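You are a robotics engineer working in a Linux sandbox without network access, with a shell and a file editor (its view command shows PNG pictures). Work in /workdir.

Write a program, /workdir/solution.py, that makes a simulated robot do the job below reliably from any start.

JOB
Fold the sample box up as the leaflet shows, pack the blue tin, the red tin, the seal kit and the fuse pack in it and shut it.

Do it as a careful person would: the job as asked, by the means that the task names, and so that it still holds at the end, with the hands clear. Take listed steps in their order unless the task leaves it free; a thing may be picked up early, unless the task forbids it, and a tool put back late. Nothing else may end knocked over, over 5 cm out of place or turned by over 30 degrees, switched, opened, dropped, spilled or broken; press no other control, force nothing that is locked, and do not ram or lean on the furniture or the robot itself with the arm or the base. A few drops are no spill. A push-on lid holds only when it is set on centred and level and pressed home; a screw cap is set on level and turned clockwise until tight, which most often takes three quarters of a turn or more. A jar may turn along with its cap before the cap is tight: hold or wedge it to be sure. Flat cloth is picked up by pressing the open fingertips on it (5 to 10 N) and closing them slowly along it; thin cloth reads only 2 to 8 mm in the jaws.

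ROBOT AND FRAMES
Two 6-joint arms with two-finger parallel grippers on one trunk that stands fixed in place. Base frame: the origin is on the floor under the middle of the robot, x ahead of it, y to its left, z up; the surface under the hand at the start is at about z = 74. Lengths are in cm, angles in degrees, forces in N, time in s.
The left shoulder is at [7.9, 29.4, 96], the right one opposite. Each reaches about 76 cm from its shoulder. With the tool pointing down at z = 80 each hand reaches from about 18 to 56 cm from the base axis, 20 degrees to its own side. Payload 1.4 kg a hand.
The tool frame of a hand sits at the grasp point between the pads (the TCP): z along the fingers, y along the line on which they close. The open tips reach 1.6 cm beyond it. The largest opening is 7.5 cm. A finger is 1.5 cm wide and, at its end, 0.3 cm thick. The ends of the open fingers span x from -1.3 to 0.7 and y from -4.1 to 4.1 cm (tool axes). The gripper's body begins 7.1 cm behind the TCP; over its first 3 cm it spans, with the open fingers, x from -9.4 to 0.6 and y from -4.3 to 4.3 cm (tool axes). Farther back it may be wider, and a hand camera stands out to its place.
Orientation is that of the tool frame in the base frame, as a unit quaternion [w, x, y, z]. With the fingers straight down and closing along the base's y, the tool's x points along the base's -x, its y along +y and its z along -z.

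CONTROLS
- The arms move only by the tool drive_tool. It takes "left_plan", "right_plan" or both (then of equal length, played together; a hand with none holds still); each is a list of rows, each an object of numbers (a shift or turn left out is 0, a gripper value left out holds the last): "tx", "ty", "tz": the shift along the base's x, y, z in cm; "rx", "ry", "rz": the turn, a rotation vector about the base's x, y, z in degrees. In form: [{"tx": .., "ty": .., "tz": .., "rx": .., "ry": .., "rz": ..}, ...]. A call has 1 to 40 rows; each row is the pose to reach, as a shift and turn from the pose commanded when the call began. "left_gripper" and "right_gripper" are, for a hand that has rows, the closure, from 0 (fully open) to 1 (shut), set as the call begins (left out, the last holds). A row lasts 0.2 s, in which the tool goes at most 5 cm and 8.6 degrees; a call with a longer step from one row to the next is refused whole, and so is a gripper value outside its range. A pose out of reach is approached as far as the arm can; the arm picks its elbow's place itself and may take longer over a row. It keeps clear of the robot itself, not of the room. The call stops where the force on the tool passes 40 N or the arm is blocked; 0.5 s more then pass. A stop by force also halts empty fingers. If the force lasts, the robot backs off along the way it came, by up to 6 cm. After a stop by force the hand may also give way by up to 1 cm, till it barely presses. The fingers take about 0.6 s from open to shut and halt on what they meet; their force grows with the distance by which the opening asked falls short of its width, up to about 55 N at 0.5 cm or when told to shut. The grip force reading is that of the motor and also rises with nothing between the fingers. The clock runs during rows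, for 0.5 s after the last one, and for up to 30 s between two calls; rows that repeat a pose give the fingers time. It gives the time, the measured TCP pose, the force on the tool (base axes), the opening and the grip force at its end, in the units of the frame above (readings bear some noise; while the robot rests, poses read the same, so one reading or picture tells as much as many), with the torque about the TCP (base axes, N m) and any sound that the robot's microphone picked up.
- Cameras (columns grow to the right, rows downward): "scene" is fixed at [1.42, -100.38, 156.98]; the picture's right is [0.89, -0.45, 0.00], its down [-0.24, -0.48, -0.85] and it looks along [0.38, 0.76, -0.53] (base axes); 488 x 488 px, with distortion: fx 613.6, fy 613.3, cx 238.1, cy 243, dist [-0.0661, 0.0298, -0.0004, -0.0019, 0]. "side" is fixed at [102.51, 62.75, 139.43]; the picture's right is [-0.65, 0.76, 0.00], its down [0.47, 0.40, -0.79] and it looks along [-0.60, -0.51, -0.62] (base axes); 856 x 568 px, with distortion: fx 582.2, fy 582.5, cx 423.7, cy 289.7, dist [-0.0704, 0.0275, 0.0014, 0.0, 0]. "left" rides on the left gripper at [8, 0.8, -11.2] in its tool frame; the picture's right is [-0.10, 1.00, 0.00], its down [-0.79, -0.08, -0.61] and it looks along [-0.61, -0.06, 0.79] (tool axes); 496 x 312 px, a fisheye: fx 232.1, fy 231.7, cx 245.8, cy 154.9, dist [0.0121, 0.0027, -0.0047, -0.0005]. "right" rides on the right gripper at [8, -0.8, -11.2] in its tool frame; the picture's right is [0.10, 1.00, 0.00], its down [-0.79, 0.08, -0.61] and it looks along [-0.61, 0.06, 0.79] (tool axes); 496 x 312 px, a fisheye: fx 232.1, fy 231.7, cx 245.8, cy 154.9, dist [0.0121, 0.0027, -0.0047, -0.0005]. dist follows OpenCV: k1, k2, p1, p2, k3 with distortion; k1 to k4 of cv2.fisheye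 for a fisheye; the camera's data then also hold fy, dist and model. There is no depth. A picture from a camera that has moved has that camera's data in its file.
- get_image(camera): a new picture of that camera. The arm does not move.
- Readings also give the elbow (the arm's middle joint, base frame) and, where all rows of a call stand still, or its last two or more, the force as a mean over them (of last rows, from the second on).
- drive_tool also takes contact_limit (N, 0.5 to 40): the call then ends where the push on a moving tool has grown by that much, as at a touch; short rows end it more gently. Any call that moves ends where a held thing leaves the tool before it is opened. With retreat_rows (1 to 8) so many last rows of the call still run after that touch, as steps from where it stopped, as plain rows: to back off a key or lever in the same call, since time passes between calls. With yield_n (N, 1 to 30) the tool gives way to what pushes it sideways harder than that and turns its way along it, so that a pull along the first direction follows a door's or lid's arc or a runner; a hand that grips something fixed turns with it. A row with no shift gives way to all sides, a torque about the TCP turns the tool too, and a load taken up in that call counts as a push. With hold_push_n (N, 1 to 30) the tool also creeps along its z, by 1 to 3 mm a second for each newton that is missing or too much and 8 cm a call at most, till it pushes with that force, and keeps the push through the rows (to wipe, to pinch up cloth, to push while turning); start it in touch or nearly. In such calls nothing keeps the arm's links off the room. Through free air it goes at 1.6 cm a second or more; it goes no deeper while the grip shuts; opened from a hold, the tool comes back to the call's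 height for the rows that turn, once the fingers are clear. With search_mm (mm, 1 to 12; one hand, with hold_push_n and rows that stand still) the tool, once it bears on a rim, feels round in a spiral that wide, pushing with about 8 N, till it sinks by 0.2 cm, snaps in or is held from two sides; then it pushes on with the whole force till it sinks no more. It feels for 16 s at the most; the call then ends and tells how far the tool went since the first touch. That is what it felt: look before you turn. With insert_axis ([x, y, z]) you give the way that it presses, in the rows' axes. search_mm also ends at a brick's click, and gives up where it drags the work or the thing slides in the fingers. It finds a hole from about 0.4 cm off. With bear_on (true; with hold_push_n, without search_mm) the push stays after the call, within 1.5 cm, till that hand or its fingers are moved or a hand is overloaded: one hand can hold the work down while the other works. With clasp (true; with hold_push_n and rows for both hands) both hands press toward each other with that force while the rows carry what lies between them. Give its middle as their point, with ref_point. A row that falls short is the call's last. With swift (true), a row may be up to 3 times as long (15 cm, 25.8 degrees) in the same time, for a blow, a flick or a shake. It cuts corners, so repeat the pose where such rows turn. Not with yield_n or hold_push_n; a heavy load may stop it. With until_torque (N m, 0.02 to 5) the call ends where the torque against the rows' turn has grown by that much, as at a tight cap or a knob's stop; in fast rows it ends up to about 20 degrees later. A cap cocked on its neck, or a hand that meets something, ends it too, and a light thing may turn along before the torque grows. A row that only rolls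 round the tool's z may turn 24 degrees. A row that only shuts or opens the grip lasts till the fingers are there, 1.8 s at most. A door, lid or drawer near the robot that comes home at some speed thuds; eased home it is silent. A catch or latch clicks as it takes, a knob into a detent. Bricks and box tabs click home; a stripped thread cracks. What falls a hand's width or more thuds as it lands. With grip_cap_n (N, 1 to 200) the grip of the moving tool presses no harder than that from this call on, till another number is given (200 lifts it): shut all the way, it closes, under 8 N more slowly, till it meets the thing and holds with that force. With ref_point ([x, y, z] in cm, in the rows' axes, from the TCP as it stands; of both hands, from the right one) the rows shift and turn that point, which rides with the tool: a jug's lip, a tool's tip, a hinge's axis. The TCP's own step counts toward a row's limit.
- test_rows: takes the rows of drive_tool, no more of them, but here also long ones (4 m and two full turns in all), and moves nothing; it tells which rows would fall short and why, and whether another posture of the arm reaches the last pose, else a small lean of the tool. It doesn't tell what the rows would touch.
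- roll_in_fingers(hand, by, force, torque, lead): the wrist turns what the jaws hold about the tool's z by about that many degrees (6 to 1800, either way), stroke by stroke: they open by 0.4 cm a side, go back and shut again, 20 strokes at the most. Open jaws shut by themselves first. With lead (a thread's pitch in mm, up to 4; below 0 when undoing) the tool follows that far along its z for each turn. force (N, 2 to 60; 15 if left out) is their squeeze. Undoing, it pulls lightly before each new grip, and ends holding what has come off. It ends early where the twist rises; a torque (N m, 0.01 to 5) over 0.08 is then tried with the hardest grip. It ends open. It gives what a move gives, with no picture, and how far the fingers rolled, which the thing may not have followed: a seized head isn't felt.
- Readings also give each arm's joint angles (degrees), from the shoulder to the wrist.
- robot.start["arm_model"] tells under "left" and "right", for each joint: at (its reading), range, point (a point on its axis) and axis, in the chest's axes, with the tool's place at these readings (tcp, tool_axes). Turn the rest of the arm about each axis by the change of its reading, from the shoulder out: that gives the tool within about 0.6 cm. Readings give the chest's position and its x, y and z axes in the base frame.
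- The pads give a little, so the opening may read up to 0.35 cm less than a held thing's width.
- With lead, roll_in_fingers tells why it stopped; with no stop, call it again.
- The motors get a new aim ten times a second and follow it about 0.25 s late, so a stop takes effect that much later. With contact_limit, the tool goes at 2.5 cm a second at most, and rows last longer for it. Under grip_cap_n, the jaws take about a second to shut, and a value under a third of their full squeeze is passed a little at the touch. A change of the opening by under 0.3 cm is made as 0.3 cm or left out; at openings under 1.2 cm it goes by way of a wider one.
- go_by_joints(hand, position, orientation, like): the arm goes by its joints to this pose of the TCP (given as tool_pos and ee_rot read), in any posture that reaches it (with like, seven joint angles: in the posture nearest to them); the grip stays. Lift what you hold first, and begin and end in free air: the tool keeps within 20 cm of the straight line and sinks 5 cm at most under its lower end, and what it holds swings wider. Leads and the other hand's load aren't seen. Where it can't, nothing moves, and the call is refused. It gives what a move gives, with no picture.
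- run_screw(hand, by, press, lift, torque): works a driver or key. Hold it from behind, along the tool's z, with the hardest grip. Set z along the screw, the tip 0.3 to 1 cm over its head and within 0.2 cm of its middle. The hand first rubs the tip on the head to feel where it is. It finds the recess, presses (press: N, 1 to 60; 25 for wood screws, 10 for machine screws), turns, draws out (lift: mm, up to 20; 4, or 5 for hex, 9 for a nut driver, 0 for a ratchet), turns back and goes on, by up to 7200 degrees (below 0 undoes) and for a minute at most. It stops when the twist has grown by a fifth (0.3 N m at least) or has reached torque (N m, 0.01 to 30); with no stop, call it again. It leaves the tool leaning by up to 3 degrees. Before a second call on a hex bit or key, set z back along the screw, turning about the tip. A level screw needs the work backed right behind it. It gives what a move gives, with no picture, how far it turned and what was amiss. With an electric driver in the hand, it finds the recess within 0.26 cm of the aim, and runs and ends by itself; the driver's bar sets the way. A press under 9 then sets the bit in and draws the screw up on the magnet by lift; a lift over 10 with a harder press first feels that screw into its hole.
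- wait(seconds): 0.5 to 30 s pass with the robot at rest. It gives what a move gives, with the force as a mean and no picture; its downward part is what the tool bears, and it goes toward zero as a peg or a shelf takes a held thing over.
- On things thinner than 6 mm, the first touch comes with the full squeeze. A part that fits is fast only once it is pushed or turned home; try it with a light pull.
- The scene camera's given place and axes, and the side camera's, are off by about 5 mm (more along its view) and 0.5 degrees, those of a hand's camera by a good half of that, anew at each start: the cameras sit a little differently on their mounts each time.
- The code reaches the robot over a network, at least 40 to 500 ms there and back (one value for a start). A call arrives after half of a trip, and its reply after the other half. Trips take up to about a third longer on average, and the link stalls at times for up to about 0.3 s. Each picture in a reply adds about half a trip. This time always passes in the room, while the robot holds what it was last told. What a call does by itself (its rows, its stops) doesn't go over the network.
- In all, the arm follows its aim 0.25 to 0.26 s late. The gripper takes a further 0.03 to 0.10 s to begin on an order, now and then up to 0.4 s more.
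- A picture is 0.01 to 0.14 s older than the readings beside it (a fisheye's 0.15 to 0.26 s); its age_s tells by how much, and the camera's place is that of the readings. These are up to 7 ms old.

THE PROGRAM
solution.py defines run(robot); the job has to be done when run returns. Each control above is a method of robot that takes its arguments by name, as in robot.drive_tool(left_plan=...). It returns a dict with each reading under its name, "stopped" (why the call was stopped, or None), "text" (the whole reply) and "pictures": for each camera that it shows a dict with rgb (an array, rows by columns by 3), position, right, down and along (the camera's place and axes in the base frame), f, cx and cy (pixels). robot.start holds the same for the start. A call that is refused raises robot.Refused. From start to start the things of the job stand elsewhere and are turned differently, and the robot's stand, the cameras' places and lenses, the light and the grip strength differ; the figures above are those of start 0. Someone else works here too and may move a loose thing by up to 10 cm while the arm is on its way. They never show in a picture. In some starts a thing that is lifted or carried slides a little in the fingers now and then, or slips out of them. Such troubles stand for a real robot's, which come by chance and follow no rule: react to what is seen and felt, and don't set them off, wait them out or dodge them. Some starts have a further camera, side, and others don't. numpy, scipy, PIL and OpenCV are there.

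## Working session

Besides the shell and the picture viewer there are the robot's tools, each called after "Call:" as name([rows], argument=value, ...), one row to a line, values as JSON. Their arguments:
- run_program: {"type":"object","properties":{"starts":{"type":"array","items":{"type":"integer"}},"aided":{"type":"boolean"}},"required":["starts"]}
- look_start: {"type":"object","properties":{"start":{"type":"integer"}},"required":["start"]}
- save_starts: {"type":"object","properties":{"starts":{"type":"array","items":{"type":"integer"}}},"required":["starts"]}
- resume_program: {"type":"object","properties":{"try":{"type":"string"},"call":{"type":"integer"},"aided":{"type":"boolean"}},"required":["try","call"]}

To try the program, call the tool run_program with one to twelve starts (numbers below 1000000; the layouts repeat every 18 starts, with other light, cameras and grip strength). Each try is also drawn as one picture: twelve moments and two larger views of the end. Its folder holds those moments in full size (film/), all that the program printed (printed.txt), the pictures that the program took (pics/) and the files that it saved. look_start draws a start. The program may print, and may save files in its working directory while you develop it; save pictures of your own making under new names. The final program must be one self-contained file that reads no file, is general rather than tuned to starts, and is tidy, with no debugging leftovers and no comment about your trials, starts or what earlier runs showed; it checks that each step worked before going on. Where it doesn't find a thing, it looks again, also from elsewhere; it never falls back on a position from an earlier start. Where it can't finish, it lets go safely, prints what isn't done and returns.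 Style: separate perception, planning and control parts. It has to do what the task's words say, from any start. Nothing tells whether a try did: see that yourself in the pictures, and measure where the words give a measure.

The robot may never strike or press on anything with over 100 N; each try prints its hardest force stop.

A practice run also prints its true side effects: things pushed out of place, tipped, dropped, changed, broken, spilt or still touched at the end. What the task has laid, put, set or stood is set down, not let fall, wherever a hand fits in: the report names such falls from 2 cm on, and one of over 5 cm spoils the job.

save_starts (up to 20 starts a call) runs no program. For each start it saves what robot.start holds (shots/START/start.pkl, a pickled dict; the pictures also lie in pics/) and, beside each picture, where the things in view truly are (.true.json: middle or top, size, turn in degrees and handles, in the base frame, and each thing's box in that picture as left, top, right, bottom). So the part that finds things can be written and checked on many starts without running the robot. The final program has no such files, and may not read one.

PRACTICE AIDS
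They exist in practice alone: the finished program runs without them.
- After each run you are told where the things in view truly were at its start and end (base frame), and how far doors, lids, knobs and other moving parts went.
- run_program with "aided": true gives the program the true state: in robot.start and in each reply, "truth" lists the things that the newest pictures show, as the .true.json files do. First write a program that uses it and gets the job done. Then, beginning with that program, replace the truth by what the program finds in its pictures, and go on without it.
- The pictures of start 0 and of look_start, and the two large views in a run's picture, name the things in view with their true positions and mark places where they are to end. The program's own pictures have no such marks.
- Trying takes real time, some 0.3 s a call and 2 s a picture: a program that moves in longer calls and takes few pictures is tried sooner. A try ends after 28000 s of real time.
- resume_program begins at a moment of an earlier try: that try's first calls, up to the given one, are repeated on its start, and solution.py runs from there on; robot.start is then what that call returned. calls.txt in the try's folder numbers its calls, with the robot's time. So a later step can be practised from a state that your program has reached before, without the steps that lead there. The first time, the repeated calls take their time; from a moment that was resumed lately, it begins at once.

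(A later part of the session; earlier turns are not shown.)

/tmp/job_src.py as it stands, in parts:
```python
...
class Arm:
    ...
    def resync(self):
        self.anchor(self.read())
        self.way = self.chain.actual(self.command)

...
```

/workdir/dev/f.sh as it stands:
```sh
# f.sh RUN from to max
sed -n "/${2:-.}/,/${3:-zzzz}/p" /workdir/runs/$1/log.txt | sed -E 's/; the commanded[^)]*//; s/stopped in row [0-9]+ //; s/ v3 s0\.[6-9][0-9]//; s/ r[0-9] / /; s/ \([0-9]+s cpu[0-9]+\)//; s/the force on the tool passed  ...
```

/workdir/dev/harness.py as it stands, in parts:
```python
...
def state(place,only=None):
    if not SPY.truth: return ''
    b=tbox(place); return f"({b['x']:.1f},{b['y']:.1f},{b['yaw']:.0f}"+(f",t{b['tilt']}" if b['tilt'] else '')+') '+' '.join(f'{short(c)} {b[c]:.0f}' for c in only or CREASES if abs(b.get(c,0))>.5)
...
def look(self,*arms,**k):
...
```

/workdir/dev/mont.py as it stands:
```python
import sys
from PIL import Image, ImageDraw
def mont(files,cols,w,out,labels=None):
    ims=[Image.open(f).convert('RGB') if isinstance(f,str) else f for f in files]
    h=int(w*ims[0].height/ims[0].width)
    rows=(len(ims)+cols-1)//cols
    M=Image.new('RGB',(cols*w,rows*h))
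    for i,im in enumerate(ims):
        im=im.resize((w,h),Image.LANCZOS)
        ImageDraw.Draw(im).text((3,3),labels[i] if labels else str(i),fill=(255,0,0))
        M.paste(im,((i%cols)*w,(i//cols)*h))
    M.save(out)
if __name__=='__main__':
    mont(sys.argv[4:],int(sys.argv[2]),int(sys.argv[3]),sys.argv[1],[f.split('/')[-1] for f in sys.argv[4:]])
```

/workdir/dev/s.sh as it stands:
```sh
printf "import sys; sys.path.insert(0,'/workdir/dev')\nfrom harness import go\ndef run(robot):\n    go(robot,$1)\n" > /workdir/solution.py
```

```bash
cd /workdir && cat src/3_planning.py
```

```text
# =============================================================================
# Planning
# =============================================================================

TIP = vec(0.6, 0, 1.6)
OPEN = 7.5
DOWN = np.diag([-1.0, 1, -1])
BEAM_FRONT, BEAM_TOP = 16.0, 100.0

# Balls (x, y, z, radius in tool axes) that make up a finger, from its pad, and the rest of a hand.
FINGER_BALLS = np.array([(0.2, 0.2, 1.2, 0.4), (-1, 0.2, 0.6, 0.4), (0, 0.4, -1, 0.7), (-3, 0.3, -1, 0.6),
                         (-5, 0.4, -2.7, 0.7), (-7, 0.4, -4.2, 0.7), (-9, 0.4, -5.6, 0.8), (0, 0.5, -3.5, 1),
                         (-3, 0.3, -4.5, 1.4)])
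HAND_BALLS = np.array([(x, y, -8.3, 2.2) for x in (-1.5, -7.3) for y in (-5, 0, 5)] +
                      [(-4.4, 0, -12, 4.5), (-4.4, 0, -17, 4.5), (7.3, 0, -11.5, 2.5), (3, 0, -11, 2)])


class Way(namedtuple('Way', 'position axes force torque', defaults=(NONE, NONE))):
    """A pose of a hand, with the force and the torque that it is to exert there."""

    @property
    def tip(self):
        return self.position + self.axes @ TIP

    def shifted(self, by):
        return self._replace(position=self.position + by)

    def backed(self, by):
        """This pose drawn back along the fingers, exerting nothing."""
        return Way(self.position - self.axes[:, 2] * by, self.axes)

    def resembles(self, other):
        return norm(self.tip - other.tip) < 3 and norm(turn_of(self.axes @ other.axes.T)) < 10

    def toward(self, other, share):
        axes = turn(turn_of(other.axes @ self.axes.T) * share) @ self.axes
        tip, force, torque = (a + (b - a) * share for a, b in
                              ((self.tip, other.tip), (self.force, other.force), (self.torque, other.torque)))
        return Way(tip - axes @ TIP, axes, force, torque)


def tool_axes(along, camera):
    along = unit(along)
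    across = unit(camera - along * (camera @ along))
    return np.stack([across, np.cross(along, across), along], 1)


def aim(box, tip, along, camera, finger=NONE, push=NONE, twist=NONE):
    """A way given in box axes. finger leads from between the fingertips to the one that is meant."""
    frame = box.frame()[0]
    axes, tip, force = tool_axes(frame @ along, frame @ camera), box.world(tip), frame @ push
    position = tip - axes @ TIP - frame @ finger
    return Way(position, axes, force, np.cross((tip - position) / 100, force) + box.mirror * frame @ twist)


def astride(box, v, z, slant=0, finger=0, push=(0, 0), u=-1.5):
    """A hand that closes along V, its fingers leaning toward the lid by slant.

    (u, v, z) is the place of the fingertip that lies by finger toward the lid from the middle.
    """
    rock = turn(U * slant)
    return aim(box, vec(u, v, z), rock @ -Z, -U, rock @ V * finger, vec(0, *push))


# --- the arms ----------------------------------------------------------------

Posture = namedtuple('Posture', 'position axes joints spindles')


class Chain:
    """Kinematics of an arm with soft joints, which stand a little off their readings."""

    STIFFNESS = np.radians([80, 80, 80, 10, 10, 10])
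    GIVE = vec(0, 0.08, 0, 0.85, 0.4, 0)
    WEIGHTS = 9.81 * vec(0, 1.47, 0.98, 0.47, 0.4, 0.7)
    BENT = 45

    def __init__(self, start, hand):
        model = start['arm_model'][hand]
        chest, origin = np.array(start['chest axes'], float).T, vec(*start['chest position'])
        used = norm(np.array(model['axis'], float)) > 0.5
        self.rest, self.limits = np.array(model['at'])[used], np.array(model['range'])[used]
        self.joints = np.array(model['point'])[used] @ chest.T + origin
        self.spindles = unit(np.array(model['axis'])[used] @ chest.T)
        self.position, self.axes = chest @ model['tcp'] + origin, turn(turn_of(chest @ np.array(model['tool_axes']).T))
        self.offsets = np.zeros(6)
        joints = self.joints
        self.heading = atan(*(joints[1] - joints[0])[1::-1])
        ahead = vec(cos(self.heading), sin(self.heading), 0)
        wrist = joints[5] + self.spindles[5] * ((joints[4] - joints[5]) @ self.spindles[5])
        links = np.diff([joints[1], joints[2], joints[3], wrist], axis=0)
        self.wrist, self.lengths = self.axes.T @ (wrist - self.position), norm(links)
        self.slopes = (atan(links @ ahead, links[:, 2]) + [180, 0, 0]) % 360 - [180, 0, 0]
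        self.shoulder = (joints[1] - joints[0]) @ ahead

    def posture(self, angles):
        axes, shift, joints, spindles = np.eye(3), NONE, [], []
        for joint, spindle, change in zip(self.joints, self.spindles, angles - self.rest):
            joints.append(axes @ joint + shift)
            spindles.append(axes @ spindle)
            axes = axes @ turn(spindle * change)
            shift = joints[-1] - axes @ joint
        return Posture(axes @ self.position + shift, axes @ self.axes, np.array(joints), np.array(spindles))

    def way(self, angles):
        return Way(*self.posture(angles)[:2])

    def solve(self, way):
        """Joint angles for a pose, and by how much the arm is too short for it."""
        def between(a, b, about):
            return atan(np.linalg.det([a, b, about]), a @ b)

        wrist = way.position + way.axes @ self.wrist - self.joints[0]
        heading = atan(wrist[1], wrist[0])
        ahead = vec(cos(heading), sin(heading), 0)
        upper, fore, short = self.lengths
        last = atan(way.axes[:, 2] @ ahead, way.axes[2, 2]) % 360
        out = wrist @ ahead - self.shoulder - short * sin(last)
        up = wrist[2] + self.joints[0, 2] - self.joints[1, 2] - short * cos(last)
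        span = np.hypot(out, up)
        bend = np.degrees(np.arccos(np.clip((span ** 2 - upper ** 2 - fore ** 2) / (2 * upper * fore), -1, 1)))
        first = atan(out, up) - atan(fore * sin(bend), upper + fore * cos(bend))
        pitches = np.diff(vec(first, first + bend, last) - self.slopes, prepend=0)
        swing, spindles = wrap(heading - self.heading) * self.spindles[0, 2], self.spindles
        left = (turn(spindles[0] * swing) @ turn(spindles[1] * pitches.sum())).T @ way.axes @ self.axes.T
        angles = self.rest + vec(swing, *pitches, between(spindles[5], left @ spindles[5], spindles[4]),
                                 between(left.T @ spindles[4], spindles[4], spindles[5]))
        angles[5] = wrap(angles[5])
        return angles, max(0, span - upper - fore)

    def torques(self, angles, way):
        """The torques that the arm's weight puts on the joints, and those that the way's push takes."""
        position, axes, joints, spindles = self.posture(angles)
        middles = np.vstack([joints[0], (joints[1:4] + joints[2:5]) / 2, joints[5], position + axes @ (-4.4, 0, -9.5)])
        arms = np.triu(np.ones((6, 6)))[..., None] * (middles - joints[:, None]) * self.WEIGHTS[:, None] / 100
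        weight = (np.cross(arms.sum(1), -Z) * spindles).sum(1)
        return weight, ((np.cross((position - joints) / 100, way.force) + way.torque) * spindles).sum(1)

    def actual(self, read, exerting=Way(NONE, DOWN)):
        """Where the hand truly is when it reads as this pose."""
        angles = self.solve(read)[0]
        weight, push = self.torques(angles, exerting)
        return self.way(angles + self.offsets + self.GIVE * (weight - push))

    def drive(self, way):
        """The motor angles at a way, those to command for its push, and the arm's shortfall."""
        angles, shortfall = self.solve(way)
        weight, push = self.torques(angles, way)
        motors = angles - self.offsets - self.GIVE * (weight - push)
        return motors, motors + push / self.STIFFNESS, shortfall

    def leeway(self, angles):
        return min((angles - self.limits[:, 0]).min(), (self.limits[:, 1] - angles).min(), angles[2] - 12)

    def margin(self, way):
        """How many degrees the arm has to spare for a way; below zero it can't be reached."""
        motors, command, shortfall = self.drive(way)
        rest, lead = self.way(motors), self.way(command)
        strain = min(12.4 - norm(lead.position - rest.position), 22 - norm(turn_of(lead.axes @ rest.axes.T)))
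        return min(self.leeway(motors), self.leeway(command), 3 * beam_clearance(hand_balls(lead, OPEN)),
                   10 * strain) - 100 * shortfall

    def stretch(self, *ways):
        """By how many degrees the elbow is too straight at these ways for the arm to hold steady."""
        return max(0, *(self.BENT - self.drive(way)[0][2] for way in ways))

    def balls(self, angles, gap, load=0):
        posture = self.posture(angles)
        elbow, wrist, knuckle = posture.joints[2:5]
        links = np.vstack([np.linspace(elbow, wrist, 5), knuckle])
        return np.vstack([hand_balls(posture, gap, load), np.c_[links, np.full(6, 5.0)]])


def hand_balls(way, gap, load=0):
    """The balls of a hand in the base frame; load is the radius of a thing that it holds."""
    finger = FINGER_BALLS + (0, gap / 2, 0, 0)
    held = [(-0.5 + (load - 1) * cos(a), (load - 1) * sin(a), 1, 1.1) for a in range(0, 360, 45) if load]
    balls = np.vstack([finger, finger * (1, -1, 1, 1), HAND_BALLS, np.reshape(held, (-1, 4))])
    return np.c_[balls[:, :3] @ way.axes.T + way.position, balls[:, 3]]


def beam_clearance(balls):
    """How far the balls stay from the beam that carries the arms."""
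    return np.maximum(balls[:, 0] - balls[:, 3] - BEAM_FRONT, balls[:, 2] - balls[:, 3] - BEAM_TOP).min()


class Room:
    """What an arm has to keep clear of: points, the balls of the other arm, the table and the beam."""

    def __init__(self, points, other):
        self.tree, self.other = cKDTree(points), other

    def around(self, balls):
        apart = norm(balls[:, None, :3] - self.other[:, :3]) - balls[:, 3:] - self.other[:, 3]
        return min((self.tree.query(balls[:, :3])[0] - balls[:, 3]).min(), apart.min() - 2, beam_clearance(balls) + 1)

    def clearance(self, balls):
        return min(self.around(balls), (balls[:, 2] - balls[:, 3]).min() - TABLE)


def routes(chain, start, goal, room, gap, load=0):
    """Lists of ways that lead from start to goal with room to spare, the shortest first."""
    def clearance(angles):
        return min(room.clearance(chain.balls(angles, gap, load)), chain.leeway(angles) / 2)

    def clear(angles):
        position = chain.way(angles).position
        needed = min(2.5, *(spare + 0.25 * norm(position - end.position) for spare, end in zip(spares, (start, goal))))
        return clearance(angles) > needed - 0.4

    def leg(a, b):
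        return np.linspace(stops[a], stops[b], int(abs((stops[a] - stops[b]) * pace).max() / 3) + 2)[1:]

    def passable(a, b):
        if (a, b) not in known:
            known[a, b] = all(clear(angles) for angles in chance.permutation(leg(a, b)))
        return known[a, b]

    def ways(path):
        return [chain.way(angles) for a, b in zip(path, path[1:]) for angles in leg(a, b)][:-1] + [goal]

    pace, known, chance = vec(1.3, 1.3, 1, 0.7, 0.7, 0.5), {}, np.random.default_rng()
    stops = [chain.solve(start)[0], chain.solve(goal)[0]]
    spares = [clearance(angles) for angles in stops]
    if passable(0, 1):
        yield ways([0, 1])
    vias = [way for end in (start, goal) for by in (4, 9, 14) for way in (end.backed(by), end.shifted(Z * by))]
    for share in np.clip(chance.uniform(-0.3, 1.3, 300), 0, 1):
        way = chain.way(stops[0] + (stops[1] - stops[0]) * share)
        vias.append(Way(way.position + chance.normal(Z * 5, (7, 9, 6)), turn(chance.normal(0, 10, 3)) @ way.axes))
    least = min(chain.BENT, stops[0][2], stops[1][2]) - 10
    stops += [angles for angles, shortfall in map(chain.solve, vias) if not shortfall and angles[2] > least and clear(angles)][:100]
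    length = norm((np.array(stops)[:, None] - stops) * pace) + 8
    length[0, 1] = np.inf
    for _ in range(2500):
        before, path = dijkstra(length, indices=0, return_predecessors=True)[1], [1]
        while path[0] > 0:
            path.insert(0, before[path[0]])
        if path[0] < 0:
            return
        legs = list(zip(path, path[1:]))
        blocked = next((pair for pair in legs if not passable(*pair)), None)
        if blocked is None:
            yield ways(path)
        length[blocked or legs[len(legs) // 2]] = np.inf


Sighting = namedtuple('Sighting', 'read camera fit mount')


def camera_move(read, actual, mount, camera):
    """Shift and turn from a hand camera's given pose to its true one."""
    position = actual.position + actual.axes @ (read.axes.T @ (camera - read.position) + mount[:3])
    return np.r_[position - camera, turn_of(actual.axes @ turn(mount[3:]) @ read.axes.T)]


def fit_arms(chains, sightings, blank):
    """Joint offsets and camera mounts that explain both hands' views of the blank, and where it truly lies."""
    def misses(state):
        spin, middle, out = turn(Z * state[2]), blank.world(NONE), [state[:3] / 0.5]
        for chain, seen, own in zip(chains, sightings, state[3:].reshape(2, 12)):
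            chain.offsets = own[:6]
            out += [own[:6] / (0.6, 1, 1, 2, 2, 1.5), (own[6:9] - np.median([s.mount for s in seen], 0)) / 0.07, own[9:] / 0.3]
            for s in seen:
                model, move = camera_move(s.read, chain.actual(s.read), own[6:], s.camera), s.fit.moves
                place = middle + spin @ (s.camera + move[:3] - middle) + vec(*state[:2], 0)
                miss = np.r_[s.camera + model[:3] - place, turn_of(turn(model[3:]) @ (spin @ turn(move[3:])).T)]
                doubt = 0.5 * np.linalg.inv(s.fit.information) + np.diag(np.repeat((0.07, 0.12), 3) ** 2)
                out.append(np.linalg.solve(np.linalg.cholesky(doubt), miss))
        return np.concatenate(out)

    chains = [copy.copy(chain) for chain in chains]
    state = least_squares(misses, np.zeros(27), loss='soft_l1', f_scale=2, max_nfev=25).x
    blank = blank.but({name: blank[name] + change for name, change in zip(('x', 'y', 'yaw'), state)})
    return state[3:].reshape(2, 2, 6), blank, np.sqrt(np.mean(misses(state) ** 2))


# --- the box -----------------------------------------------------------------

# Places (x, y, yaw) of the box at which the hands can do each part of the folding.
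FOR_NEAR_SIDE, FOR_FAR_SIDE, FOR_FRONT = (40.8, -4, 0), (34.5, -4, -5), (35.6, -4, -5)
FOR_LID, FOR_WINGS, FOR_PACKING = (38, -7, 5), (41.5, -8, 21), (38, -5, 3)

Edge = namedtuple('Edge', 'crease outward width camera pitches sideways')
EDGES = {'far side': Edge((HALF_WIDTH, -5), U, 4.93, -V, (10, -5), 3),
         'near side': Edge((-HALF_WIDTH, -5), -U, 4.93, -V, (15, 15), 3)}


class Bite:
    """Raising a panel off the table: one finger pins the card behind the crease, the other draws the panel up."""

    PRESS = 24

    def __init__(self, box, edge, angle):
        self.box, self.edge, self.pitch = box, edge, edge.pitches[int(angle > 7)]
        self.steep = angle > 24
        self.span = 7.1 if self.steep else 6.65
        self.depth = min(6, self.span - edge.width * cos(angle if self.steep else max(0, angle - 8)))

    def way(self, rock=-2, gap=OPEN, height=0, press=0, moment=0, out=0):
        edge, hinge = self.edge, np.cross(self.edge.outward, Z)
        rocked = turn(hinge * rock)
        return aim(self.box, vec(*edge.crease, CARD + height) - edge.outward * (self.depth - out),
                   rocked @ lean(self.pitch, -edge.camera), rocked @ edge.camera, -rocked @ edge.outward * gap / 2,
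                   -(Z + edge.outward * edge.sideways / self.PRESS) * press, hinge * moment)

    def rocked(self, rock, gap):
        return self.way(rock, gap, press=self.PRESS, moment=min(0.2, rock * 0.015))

    def gap(self, rock, angle):
        """The opening at which the tip of the drawing finger holds the panel at an angle."""
        return (self.depth * sin(angle) + CARD) / sin(angle - rock)


def slope(angle):
    """The directions along a panel that rises toward the lid by an angle, and out of its inner face."""
    return vec(0, cos(angle), sin(angle)), vec(0, -sin(angle), cos(angle))


def behind_front(angle, radius):
    """The place (v, z) and the push of a fingertip that holds the front flap up at an angle."""
    return (-HALF_DEPTH - radius * cos(angle) - 0.25 * sin(angle), CARD / 2 + radius * sin(angle) - 0.25 * cos(angle),
            vec(sin(angle), cos(angle) / 2) * 28 / radius)


def on_lid(back, lid, along, off=0):
    """A point of the lid's outer face, for these slopes of the back wall and of the lid."""
    hinge = vec(0, HALF_DEPTH, CARD / 2) + slope(back)[0] * WALL
    return hinge + slope(lid)[0] * along - slope(lid)[1] * (CARD / 2 + off)


def slide_path(box, goal):
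    """Places on the way of a slide, which keeps to the robot's side of the straight line."""
    lead = 2 if goal['x'] < box['x'] else 1
    return [box.but({name: box[name] + (goal[name] - box[name]) * min(1, share * (lead if name == 'x' else 1))
                     for name in ('x', 'y', 'yaw')}) for share in np.linspace(0, 1, 5)]


def swept_cells(box):
    """The cells of the table that the box and the fingers pass over during the folding."""
    def patch(box, near, far):
        return box.world([(-4, near, 0), (6, near, 0), (6, far, 0), (-4, far, 0)])

    tray = box.but(dict.fromkeys([name for name in CREASES if 'side' in name or 'ear' in name] + ['front', 'top', 'inner'], 90))
    boxes = slide_path(box, box.placed(*FOR_NEAR_SIDE)) + [box.placed(*FOR_FAR_SIDE), tray.placed(*FOR_LID)]
    outlines = [outline for b in boxes + [tray.placed(*FOR_WINGS).but(back=30)] for outline in b.outlines()]
    outlines += [patch(box.placed(*FOR_FRONT), -25, -19), patch(box.placed(*FOR_LID), 35, 42)]
    return cells_under(outlines)


# --- the things --------------------------------------------------------------

Grip = namedtuple('Grip', 'name arm heading slant width gap')


def holding_way(foot, heading, slant=0):
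    """The hand that holds a thing, its camera toward heading and its fingers leaning the other way by slant."""
    camera = vec(cos(heading), sin(heading), 0)
    axes = tool_axes(lean(slant, -camera), camera)
    return Way(foot + camera * (1.1 - slant / 30) + Z * 0.35 - axes @ TIP, axes)


def grips(thing, arm):
    """The ways of taking a thing, the safest first."""
    kind = thing.kind
    sides = [(0, kind.width), (180, kind.width)]
    if not kind.round and kind.length < OPEN - 1:
        sides += [(90, kind.length), (270, kind.length)]
    options = [(slant + 2 * abs(askew) * (not kind.round) + 10 * (width > kind.width),
                Grip(thing['name'], arm, thing['yaw'] + side + askew, slant, width,
                     width + 1.3 if thing.in_tray else OPEN))
               for slant in (0, 14, 28, 40, 46, 51) for side, width in sides
               for askew in (range(0, 180, 15) if kind.round else (0, -13, 13, -25, 25))]
    return sorted(options, key=lambda option: option[0])


def usable(arm, way, room, gap):
    """How much room and reach an arm has to spare for setting down or taking up at a way."""
    reach = min(arm.chain.margin(way), arm.chain.margin(way.backed(6))) / 4
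    if reach < 0.5:
        return min(reach, 0)
    balls = [arm.chain.balls(arm.chain.solve(w)[0], gap) for w in (way, way.backed(3), way.backed(6))]
    return min(reach, *(room.around(b) + 0.5 for b in balls))


def slots(box, thing, others, arm):
    """Free places for a thing in the box, as (foot, heading), those on the arm's own side first."""
    own = arm.side * box.mirror
    toward = box.frame()[0] @ V * own
    rows = (7.7 - thing.kind.length / 2, thing.kind.length / 2 - 6.1)[::own]
    feet = [box.world(vec(u, v, CARD)) for v in rows for u in (4.3, -4.3)]
    return [(foot, atan(toward[1], toward[0])) for foot in feet if all(norm(other.foot - foot) > 5 for other in others)]


def arm_for(thing, things, box, arms):
    """The arm on whose side a thing lies; for a thing in the tray, the arm with the fewest others on its side."""
    def lies_toward(other, arm):
        return arm.side * (other['y'] - box['y'] * other.in_tray) > 0

    def load(arm):
        return thing.in_tray * sum(lies_toward(other, arm) for other in things if other is not thing)

    return min(arms, key=lambda arm: (load(arm), not lies_toward(thing, arm)))


def lies_well(thing, box):
    """Whether a thing in the tray leaves room for the wings and the flap of the lid."""
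    u, v, _ = box.local(thing.corners()).T
    return abs(u).max() < 8.5 and v.min() > -7.5 and v.max() < 9.5


def free_spots(thing, others, free, shoulder):
    """Places on free cells of the table that an arm reaches with ease, the nearest to the thing first."""
    cells, spare = GRID[::4, ::4], distance_to(~free)[::4, ::4]
    reach = norm(cells[..., :2] - shoulder[:2])
    good = (spare > thing.radius + 3) & (reach > 25) & (reach < 45.5) & (cells[..., 0] > 27)
    for other in others:
        good &= norm(cells - other.foot) > thing.radius + other.radius + 4.5
    return sorted(cells[good], key=lambda cell: norm(cell - thing.foot))
```

```bash
cd /workdir && P=runs/167_start326/pics; python dev/mont.py /tmp/m.png 3 496 $P/603_left.png $P/610_right.png $P/614_left.png $P/617_left.png $P/631_left.png $P/638_left.png $P/644_left.png $P/651_left.png $P/658_left.png; sed -n 560,640p runs/167_start326/calls.txt | tr '\n' ';'
```

```text
560 949.1 s drive_tool;561 950.4 s drive_tool;562 950.6 s get_image;563 952.6 s drive_tool;564 956.5 s drive_tool;565 958.1 s drive_tool;566 959.1 s test_rows;567 963.9 s drive_tool;568 965.2 s drive_tool;569 965.5 s get_image;570 966.1 s test_rows;571 970.9 s drive_tool;572 972.3 s drive_tool;573 972.5 s get_image;574 973.4 s test_rows;575 975.3 s drive_tool;576 975.6 s get_image;577 977.7 s drive_tool;578 981.7 s drive_tool;579 983.2 s drive_tool;580 984.0 s test_rows;581 988.8 s drive_tool;582 991.4 s drive_tool;583 992.5 s drive_tool;584 994.1 s drive_tool;585 995.6 s drive_tool;586 997.5 s drive_tool;587 997.9 s test_rows;588 1002.2 s drive_tool;589 1002.5 s get_image;590 1004.8 s drive_tool;591 1008.7 s drive_tool;592 1010.5 s drive_tool;593 1012.6 s test_rows;594 1017.3 s drive_tool;595 1021.7 s drive_tool;596 1021.9 s get_image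;597 1023.2 s drive_tool;598 1024.6 s drive_tool;599 1026.2 s drive_tool;600 1028.2 s drive_tool;601 1029.9 s drive_tool;602 1030.1 s get_image;603 1031.1 s test_rows;604 1035.9 s drive_tool;605 1038.9 s drive_tool;606 1039.2 s test_rows;607 1043.6 s drive_tool;608 1043.8 s get_image;609 1046.1 s drive_tool;610 1050.5 s drive_tool;611 1052.2 s drive_tool;612 1054.0 s test_rows;613 1058.8 s drive_tool;614 1063.4 s drive_tool;615 1063.6 s get_image;616 1064.8 s drive_tool;617 1066.2 s drive_tool;618 1067.8 s drive_tool;619 1070.0 s drive_tool;620 1071.8 s drive_tool;621 1072.0 s get_image;622 1072.9 s test_rows;623 1077.8 s drive_tool;624 1080.7 s drive_tool;625 1081.2 s test_rows;626 1085.6 s drive_tool;627 1085.8 s get_image;628 1086.2 s get_image;629 1086.6 s get_image;630 1087.5 s test_rows;631 1090.6 s drive_tool;632 1091.8 s drive_tool;633 1092.0 s test_rows;634 1095.2 s drive_tool;635 1097.3 s drive_tool;636 1100.5 s drive_tool;637 1104.7 s drive_tool;638 1108.5 s wait;639 1112.5 s drive_tool;640 1113.9 s drive_tool;
```

View /tmp/m.png

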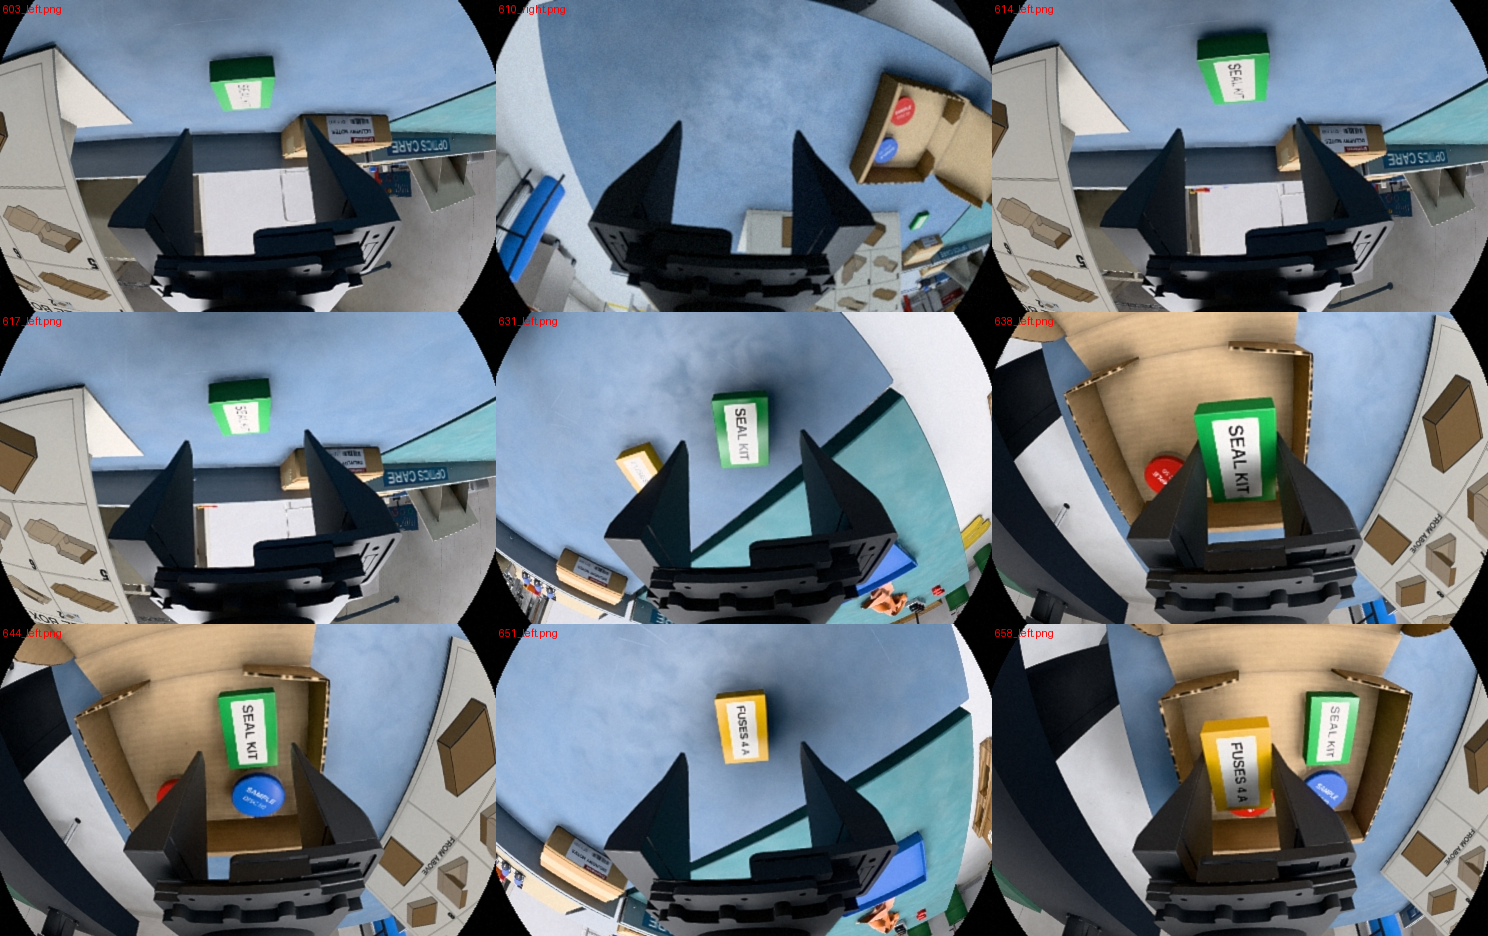

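```bash
cd /workdir && cat dev/harness.py; ls -d runs/*_start2 runs/*_start38 runs/*_start308 runs/*_start20 2>/dev/null | tr '\n' ' '; ls runs/168_start331 | tr '\n' ' '
```

```text
import re,sys,glob,pickle,time,traceback,os,types
import numpy as np
job=types.ModuleType('job'); sys.modules['job']=job
SRC=''.join(open(p).read() for p in sorted(glob.glob('/workdir/src/*.py')))
open('job_src.py','w').write(SRC)
exec(compile(SRC,'job_src.py','exec'),job.__dict__)
from job import *
np.set_printoptions(precision=1,suppress=True,linewidth=200)
LOG=open('log.txt','a')
def log(*a): print(re.sub(r'\[ ','[',re.sub(r'\.(?=[ \]])','',re.sub(' +',' ',' '.join(map(str,a))))),file=LOG,flush=True)
NAMES={'front':'front wall','top':'wall top','inner':'inner wall','back':'back wall','lid':'lid','flap':'lid flap'}
class Spy:
    def __init__(s,r,n=0): s.r=r; s.start=r.start; s.n=n; s.truth={}; s.t=0; s.take(r.start); s.n=n; s.pics=0
    def take(s,r):
        s.n+=1; s.t=r.get('t',s.t)
        for t in r.get('truth',[]): s.truth[t['name']]=dict(t,n=s.n)
        return r
    def __getattr__(s,k):
        if k=='Refused': return s.r.Refused
        def f(**a):
            t0=s.t
            try: r=s.take(getattr(s.r,k)(**a)); s.pics+=k=='get_image'
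            except s.r.Refused as e: log('  REFUSED',s.n,k,str(e)[:200]); raise
            if k=='go_by_joints': log('  anchor',s.n,a['hand'],'%.1fs'%(s.t-t0),vec(*r[a['hand']+'_tool_pos'])-a['position'],r['stopped'] or '')
            if k in('drive_tool','wait'):
                extra=[l for l in r['text'].split('\n') if not l.startswith(('t:','left_','right_','chest','left joints','right joints','stops so'))]
                if extra: log('  TEXT',s.n,r['t'],[l.replace('hand out of reach, approached as far as the arm can','SHORT')[:170] for l in extra])
            if k=='test_rows' and('short' in r['text'] or VERB>2): log('  TEST',r['text'][:200].replace('\n',' '))
            return r
        return f
    def crease(s,c,mirror=1):
        if c not in NAMES:
            side,rest=c.split(' ',1); n=('right ' if (side=='far')==(mirror>0) else 'left ')+rest.replace('wing','lid wing')
        else: n=NAMES[c]
        t=s.truth.get('sample box '+n); return None if t is None else t['now']
VERB=1; SPY=None; PLACE=None
def tbox(place):
    b=SPY.truth['sample box']; box=Box.flat(*b['centre'][:2],b['yaw'])
    for c in CREASES: box[c]=SPY.crease(c,box.mirror) or 0.
    if b['tilt']>1:
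        box['tilt']=b['tilt']; d=np.array(b['centre'])-box.world(Z*.15); box['x']+=d[0]; box['y']+=d[1]
    return box
def short(c): return ''.join(w[0] for w in c.split()) if ' ' in c else c
def state(place,only=None):
    if not SPY.truth: return ''
    b=tbox(place); return f"({b['x']:.1f},{b['y']:.1f},{b['yaw']:.0f}"+(f",t{b['tilt']}" if b['tilt'] else '')+') '+' '.join(f'{short(c)} {b[c]:.0f}' for c in only or CREASES if abs(b.get(c,0))>.5)
def st(tag,arm=None,only=None):
    x=''
    if arm and SPY.truth:
        b=tbox(PLACE); F=-np.array(PLACE.rig.reply[arm.hand+'_ft_force'])@b.frame()[0]
        P=arm.pose(); x=f'{arm.hand[0]} {b.local(P.tip)} d{(P.tip-arm.way.tip)@b.frame()[0]} r{norm(turn_of(P.axes@arm.way.axes.T)):.0f} F{np.int32(np.round(F))} g{arm.gap:.2f}'
    log('  ',tag,x,state(PLACE,only).split(') ',1)[-1] if only and arm else state(PLACE,only))
job.st=st; job.log=log
_look=Workplace.look
def look(self,*arms,**k):
    before=self.box; n0=SPY.n; t0=time.time(); views=[]; ov=self.view
    self.view=lambda *a,**kk:(views.append(ov(*a,**kk)),views[-1])[1]
    try: fit=_look(self,*arms,**k)
    finally: del self.view
    b=self.box; cr=k.get('creases') or ()
    if SPY.truth:
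        t=tbox(self); e=(t.world(NONE)-b.world(NONE))@t.frame()[0]
        if cr or norm(e-getattr(self,'e0',0))>.35 or fit.support<.6 or VERB>1: log(f" look {SPY.n} v{len(views)} s{fit.support:.2f} e({e[0]:.1f},{e[1]:.1f},{wrap(t['yaw']-b['yaw']):.0f}) at({t['x']:.1f},{t['y']:.1f},{t['yaw']:.0f})",*[f'{short(c)} {b[c]:.0f}/{t[c]:.0f}' for c in cr])
        self.e0=e
    else:
        t=None
        if cr or fit.support<.6: log(f" look {SPY.n} v{len(views)} s{fit.support:.2f} at({b['x']:.1f},{b['y']:.1f},{b['yaw']:.0f})",*[f'{short(c)} {b[c]:.0f}' for c in cr])
    os.makedirs('looks',exist_ok=True)
    pickle.dump(dict(before=dict(before),after=dict(b),truth=t and dict(t),k=k,n=(n0,SPY.n),cams=[(v.position,v.axes,v.slack,v.raw) for v in views]),open(f'looks/{SPY.n}.pkl','wb'))
    return fit
Workplace.look=look
_vi=View.__init__
def vi(s,p,slack): p.setdefault('table',(-.3,.02,170)); _vi(s,p,slack); s.raw={k:(cv2.imencode('.jpg',v[...,::-1],[1,95])[1] if k=='rgb' else v) for k,v in p.items()}
View.__init__=vi
Rig.__getstate__=lambda s:{k:v for k,v in s.__dict__.items() if k!='robot'}
def wrapf(name,after):
    f=getattr(job,name)
    def g(*a,**k):
        r=f(*a,**k); after(r,*a,**k); return r
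    setattr(job,name,g)
wrapf('fit_arms',lambda r,*a:log(' calib',r[0][:,0],r[0][:,1].round(2).tolist(),'misfit %.2f'%r[2],[len(s) for s in a[1]]))
TRACE=()
ONLY={'raise_front':['front','top','inner','far front ear','near front ear','far side','near side'],'sweep':['front','top','inner','far front ear','near front ear','far side'],'bite':['far side','near side','top','inner'],'roll_front':['front','top','inner','far front ear','near front ear','far side'],'crease_top':['front','top','inner','far front ear','far side'],'click_home':['front','top','inner'],'seat_wall':['front','top','inner'],'crease_over':['back','lid','flap','far wing','near wing']}
def traced(name):
    f=getattr(Rig,name)
    def g(s,*a,**k):
        try: return f(s,*a,**k)
        finally:
            fr=[x for i,x in enumerate(traceback.extract_stack()) if not i or x.filename=='job_src.py' and x.name not in('move','grip','play','both','settle')][-1]
            if SPY and SPY.truth and (fr.name in TRACE or name=='wait' and fr.name in('bite','crease_over')):
                arm=list(a[0])[0] if name=='play' else s.last
                st(f'{SPY.n} L{fr.lineno}',arm,ONLY.get(fr.name) or ([c for c in CREASES if 'ear' in c.split() or 'side' in c] if 'ear' in fr.name else ['back','lid','flap']))
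            if name=='play': s.last=list(a[0])[0]
    setattr(Rig,name,g)
traced('play'); traced('wait')
def thing_err(n,t):
    x=SPY.truth.get(n)
    return f'{n} {t.foot[:2]}'+(f" e{np.array(x['centre'][:2])-t.foot[:2]} {0 if t.kind.round else wrap(2*(x['yaw']-t['yaw']))/2:.0f}" if x else '')
wrapf('look_closely',lambda r,p,arm,n:log(' close',r,n in p.things and thing_err(n,p.things[n])))
wrapf('pick',lambda r,p,n,*a,**k:log(' pick',n,r and (r.arm.hand,round(r.heading),r.slant,r.arm.gap)))
wrapf('set_down',lambda r,p,a,foot,h:log(' set',*[thing_err(n,t) for n,t in p.things.items() if norm(t.foot-foot)<.1]))
def fix(place,u=.3,v=.4):
    t=tbox(place); p=t.world(vec(-u,-v,0)); place.box=place.box.but(x=p[0],y=p[1])
def go(robot,src=None,first=0,last=99,verb=1,retry=False,trace=(),pre=None):
    """src: try folder holding the checkpoint made after step first-1"""
    global SPY,VERB,PLACE,TRACE; VERB=verb; TRACE=trace
    if src:
        place,n,truth=pickle.load(open(f'/workdir/runs/{src}/ck{first}.pkl','rb')); SPY=Spy(robot,n); SPY.truth={**truth,**SPY.truth}; place.rig.robot=SPY
        pickle.dump((place,n,truth),open(f'ck{first}.pkl','wb'))
    else: SPY=Spy(robot); place=Workplace(SPY)
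    PLACE=place
    if not hasattr(place.rig,'tints'): place.rig.tints={c:(-.3,.02,170) for c in ('left','right','scene','side')}
    for a in place.arms:
        if not hasattr(a,'trim'): a.trim=NONE
        if not hasattr(a,'bracing'): a.bracing=bool(a is place.back and a.way.force.any())
    if pre: exec(pre,globals(),{'place':place})
    job.print=lambda *a:(log('PRINT',SPY.n,*a,state(place)),[st(x.hand,x,['x']) for x in place.arms if SPY.truth and x.way.position[2]<90],print(*a))
    for i,step in enumerate(job.STEPS):
        name,fn,args=step[:3]
        if not first<=i<=last: continue
        t0=time.time(); c0=time.process_time()
        try:
            if not retry: fn(place,*args)
            elif not job.attempt(place,step,retry): raise Trouble('gave up')
        except Exception as e:
            log('FAIL',i,name,'n',SPY.n,repr(e),state(place)); log(''.join(traceback.format_tb(e.__traceback__)[-3:])[-700:] if not isinstance(e,Trouble) else [f'{f.name}:{f.lineno}' for f in traceback.extract_tb(e.__traceback__)[1:]])
            for c in list(place.fixed)+['left','right']: SPY.get_image(camera=c)
            print('FAIL',name); return place
        pickle.dump((place,SPY.n,SPY.truth),open(f'ck{i+1}.pkl','wb'))
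        log(f'== ck{i+1} n{SPY.n} t{SPY.t:.0f} ({time.time()-t0:.0f}s cpu{time.process_time()-c0:.0f}) {name}',state(place))
        if name=='find the things': log('  ',[thing_err(n,t) for n,t in place.things.items()],'edge',place.edge)
    return place
runs/082_start2 runs/083_start2 runs/085_start2 runs/087_start2 runs/089_start2 runs/091_start2 runs/092_start2 runs/110_start2 runs/139_start38 runs/153_start308 calls.txt ck1.pkl ck2.pkl ck3.pkl ck4.pkl ck5.pkl ck6.pkl ck7.pkl ck8.pkl film film.png job_src.py log.txt looks pics printed.txt solution.py 
```

```bash
cd /workdir && sh dev/f.sh 168_start331 "== ck5" zzzz 120 200
```

```text
== ck5 n355 t568 raise the far side (34.7,-2.9,-5) fs 89 ffe -18 fbe -18 ns 88 nfe -17 nbe -17
 look 367 e(0.6,0.6,1) at(34.7,-2.9,-5) ffe -19/-18
 look 379 e(0.6,0.6,1) at(34.7,-2.9,-5) ffe 81/83
 look 384 e(0.6,0.6,1) at(34.7,-2.9,-5) nfe -18/-17
 look 396 e(0.5,0.5,0) at(34.5,-3.0,-6) nfe 82/85
== ck6 n397 t642 fold the front ears in (34.5,-3.0,-6) back -1 lid 1 fs 89 ffe 83 fbe -18 ns 89 nfe 85 nbe -17
 look 408 e(0.5,0.5,0) at(34.5,-3.0,-6) fbe -19/-18
 look 420 e(0.6,0.5,0) at(34.5,-3.0,-6) fbe 85/82
 look 426 e(0.6,0.5,0) at(34.5,-3.0,-6) nbe -18/-17
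 look 438 e(0.5,0.6,1) at(34.3,-2.9,-5) nbe 82/84
== ck7 n439 t714 fold the back ears in (34.3,-2.9,-5) fs 89 ffe 83 fbe 82 ns 89 nfe 85 nbe 84
 445 l [-10.1 5.5 2.2] d[0.2 -0.1 0.2] F[0 0 -2] g4.52 ffe 83 nfe 85 fs 89 ns 89
 446 l [-10.4 5.4 2 ] d[0.1 -0.1 -0 ] F[-1 1 0] g0.20 ffe 83 nfe 85 fs 89 ns 90
 447 l [-10.3 5.8 2.7] d[-0.1 0.2 -0.6] F[-3 4 3] g0.20 ffe 83 nfe 85 fs 89 ns 85
 448 r [-1.2 -17.5 3.1] d[0 -0.5 -0.2] F[-1 3 1] g5.63 f2 ffe 83 nfe 85 fs 89 ns 85
 449 l [-10.6 5.7 2.1] d[-0.6 0.1 0.1] F[2 -5 -13] g0.20 f5 t2 i2 ffe 83 nfe 85 fs 89 ns 92
 450 r [-1.3 -15.7 5.8] d[0.2 -0.4 -0.2] F[-3 7 4] g5.64 f19 t11 i9 ffe 83 nfe 86 fs 89 ns 91
 451 r [-1.5 -7.7 8.5] d[-0 0.4 0.3] F[0 3 1] g5.63 f90 t4 i2 ffe 90 nfe 90 fs 86 ns 92
 452 r [-1.5 -7.7 8.5] d[-0 0.4 0.3] F[0 2 0] g5.63 f90 t4 i2 ffe 90 nfe 90 fs 86 ns 92
 453 r [-2 -19.6 11.3] d[-0.2 0.2 -0.2] F[0 -1 4] g5.63 f49 t1 i1 ffe 84 nfe 90 fs 86 ns 92
 454 l [-10.3 5.7 1.9] d[-0.1 0.2 -0.1] F[0 0 0] g3.01 f49 t1 i1 ffe 84 nfe 86 fs 86 ns 89
 455 l [-10.1 5.7 7.6] d[0 0.2 -0.4] F[3 -3 2] g3.01 f49 t1 i1 ffe 84 nfe 86 fs 86 ns 89
 look 458 e(0.6,0.4,-0) at(34.3,-2.6,-4) f50/49
== ck8 n458 t745 raise the front wall (34.3,-2.6,-4) f49 t1 i1 fs 86 ffe 84 fbe 82 ns 89 nfe 86 nbe 84
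```

```bash
cd /workdir && ls runs/167_start331/pics | grep png | tr '\n' ' ' | tail -c 900; echo; grep -n "" runs/167_start331/calls.txt | sed -n 385,480p | cut -d: -f2 | tr '\n' ';'
```

```text
383_side.png 393_right.png 394_left.png 395_scene.png 398_right.png 399_scene.png 400_side.png 409_right.png 410_left.png 411_scene.png 416_right.png 420_left.png 421_scene.png 422_side.png 432_left.png 433_right.png 434_scene.png 438_left.png 439_scene.png 440_side.png 457_right.png 458_left.png 459_scene.png 465_right.png 474_right.png 478_right.png 485_right.png 490_right.png 491_scene.png 496_left.png 497_scene.png 498_side.png 508_left.png 509_right.png 510_scene.png 517_left.png 518_right.png 530_left.png 531_right.png 532_scene.png 538_right.png 539_left.png 540_scene.png 546_left.png 547_right.png 559_left.png 560_right.png 561_scene.png 567_right.png 568_left.png 569_scene.png 575_left.png 576_right.png 588_left.png 589_right.png 590_scene.png 596_right.png 597_left.png 598_scene.png 603_right.png 610_right.png 616_left.png 617_right.png 630_left.png 631_right.png 632_scene.png 
385 638.8 s drive_tool;386 639.1 s get_image;387 639.6 s get_image;388 640.1 s get_image;389 642.5 s drive_tool;390 643.5 s drive_tool;391 645.9 s drive_tool;392 647.8 s drive_tool;393 652.7 s drive_tool;394 655.0 s drive_tool;395 657.9 s drive_tool;396 659.1 s drive_tool;397 660.3 s drive_tool;398 660.6 s get_image;399 661.2 s get_image;400 661.7 s get_image;401 664.4 s test_rows;402 669.3 s drive_tool;403 670.7 s drive_tool;404 671.0 s get_image;405 671.5 s get_image;406 671.9 s get_image;407 674.7 s test_rows;408 675.6 s test_rows;409 675.9 s test_rows;410 676.2 s test_rows;411 676.6 s test_rows;412 677.0 s test_rows;413 677.3 s test_rows;414 677.6 s test_rows;415 678.6 s drive_tool;416 680.2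 s drive_tool;417 680.7 s test_rows;418 685.5 s drive_tool;419 687.4 s drive_tool;420 687.8 s test_rows;421 692.6 s drive_tool;422 694.0 s drive_tool;423 694.3 s get_image;424 694.8 s get_image;425 695.2 s get_image;426 697.9 s test_rows;427 701.6 s drive_tool;428 702.0 s test_rows;429 706.8 s drive_tool;430 708.0 s drive_tool;431 708.3 s get_image;432 710.3 s drive_tool;433 711.3 s go_by_joints;434 716.3 s drive_tool;435 719.1 s drive_tool;436 720.8 s drive_tool;437 722.4 s drive_tool;438 724.1 s drive_tool;439 726.6 s drive_tool;440 727.0 s get_image;441 728.7 s drive_tool;442 730.4 s drive_tool;443 731.4 s go_by_joints;444 731.8 s get_image;445 734.3 s drive_tool;446 738.8 s drive_tool;447 740.3 s drive_tool;448 741.3 s drive_tool;449 744.2 s drive_tool;450 744.5 s get_image;451 745.2 s test_rows;452 748.8 s drive_tool;453 749.1 s test_rows;454 753.8 s drive_tool;455 754.0 s get_image;456 754.6 s get_image;457 757.3 s drive_tool;458 757.7 s test_rows;459 762.6 s drive_tool;460 765.7 s drive_tool;461 766.1 s get_image;462 766.6 s get_image;463 767.0 s get_image;464 769.9 s drive_tool;465 770.9 s drive_tool;466 772.1 s drive_tool;467 774.3 s drive_tool;468 779.2 s drive_tool;469 781.2 s drive_tool;470 784.0 s drive_tool;471 785.2 s drive_tool;472 786.5 s drive_tool;473 786.8 s get_image;474 787.3 s get_image;475 787.8 s get_image;476 791.5 s drive_tool;477 791.9 s test_rows;478 796.9 s drive_tool;479 798.1 s drive_tool;480 798.4 s test_rows;
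```

```bash
cd /workdir && P=runs/167_start331/pics; python dev/mont.py /tmp/m.png 4 400 $P/420_left.png $P/432_left.png $P/438_left.png $P/457_right.png $P/465_right.png $P/474_right.png $P/478_right.png $P/485_right.png $P/490_right.png $P/496_left.png $P/498_side.png $P/508_left.png $P/509_right.png $P/510_scene.png $P/517_left.png $P/518_right.png
```

```text
(no output)
```

View /tmp/m.png

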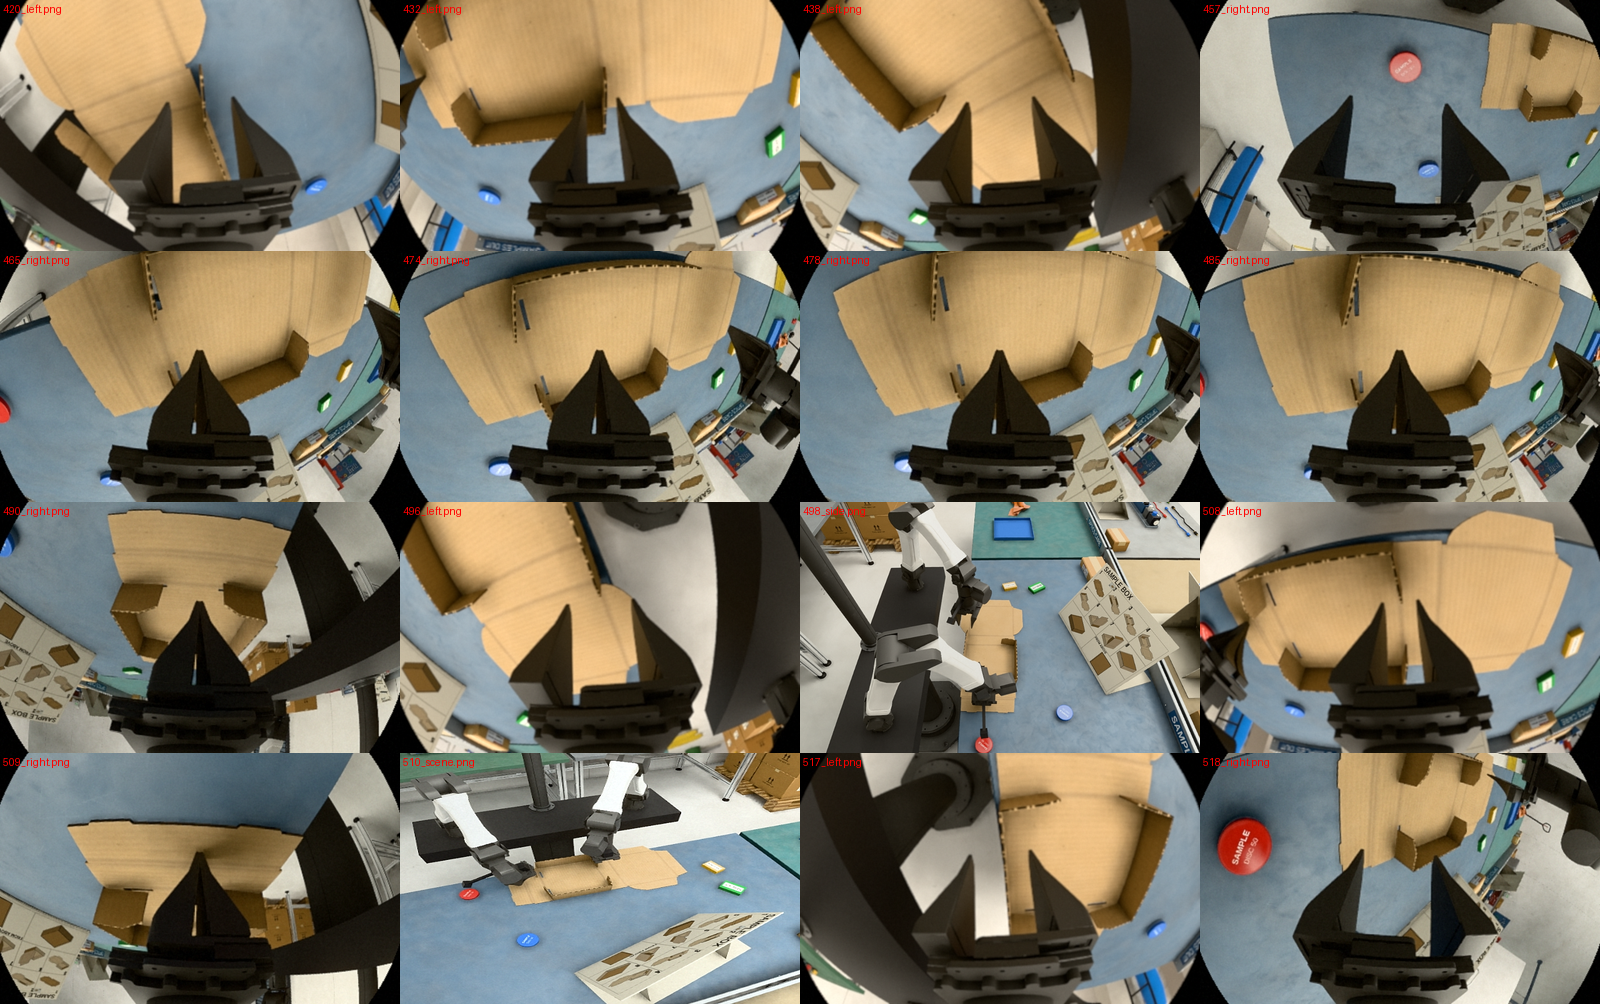

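```bash
cd /workdir && cat > dev/pre331.txt <<'E'
place.rig.reply=SPY.start
for a in place.arms: a.resync(); a.bracing=False
for c in ('left','right','scene','side'): SPY.get_image(camera=c)
log('state',state(place))
fix(place,.6,.5)
place.look(*place.arms)
E
sh dev/s.sh "'168_start331',7,7,trace=['raise_front'],pre=open('/workdir/dev/pre331.txt').read()"; sed -n 476,500p runs/167_start331/calls.txt | tr '\n' ';'
```

```text
476 791.5 s drive_tool;477 791.9 s test_rows;478 796.9 s drive_tool;479 798.1 s drive_tool;480 798.4 s test_rows;481 802.1 s drive_tool;482 802.4 s get_image;483 803.0 s get_image;484 805.1 s drive_tool;485 807.5 s drive_tool;486 808.5 s drive_tool;487 810.7 s drive_tool;488 812.3 s drive_tool;489 814.3 s drive_tool;490 816.5 s drive_tool;491 820.3 s wait;492 822.2 s drive_tool;493 823.7 s drive_tool;494 824.9 s drive_tool;495 825.2 s get_image;496 825.6 s get_image;497 826.1 s get_image;498 827.4 s test_rows;499 832.1 s drive_tool;500 835.6 s drive_tool;
```

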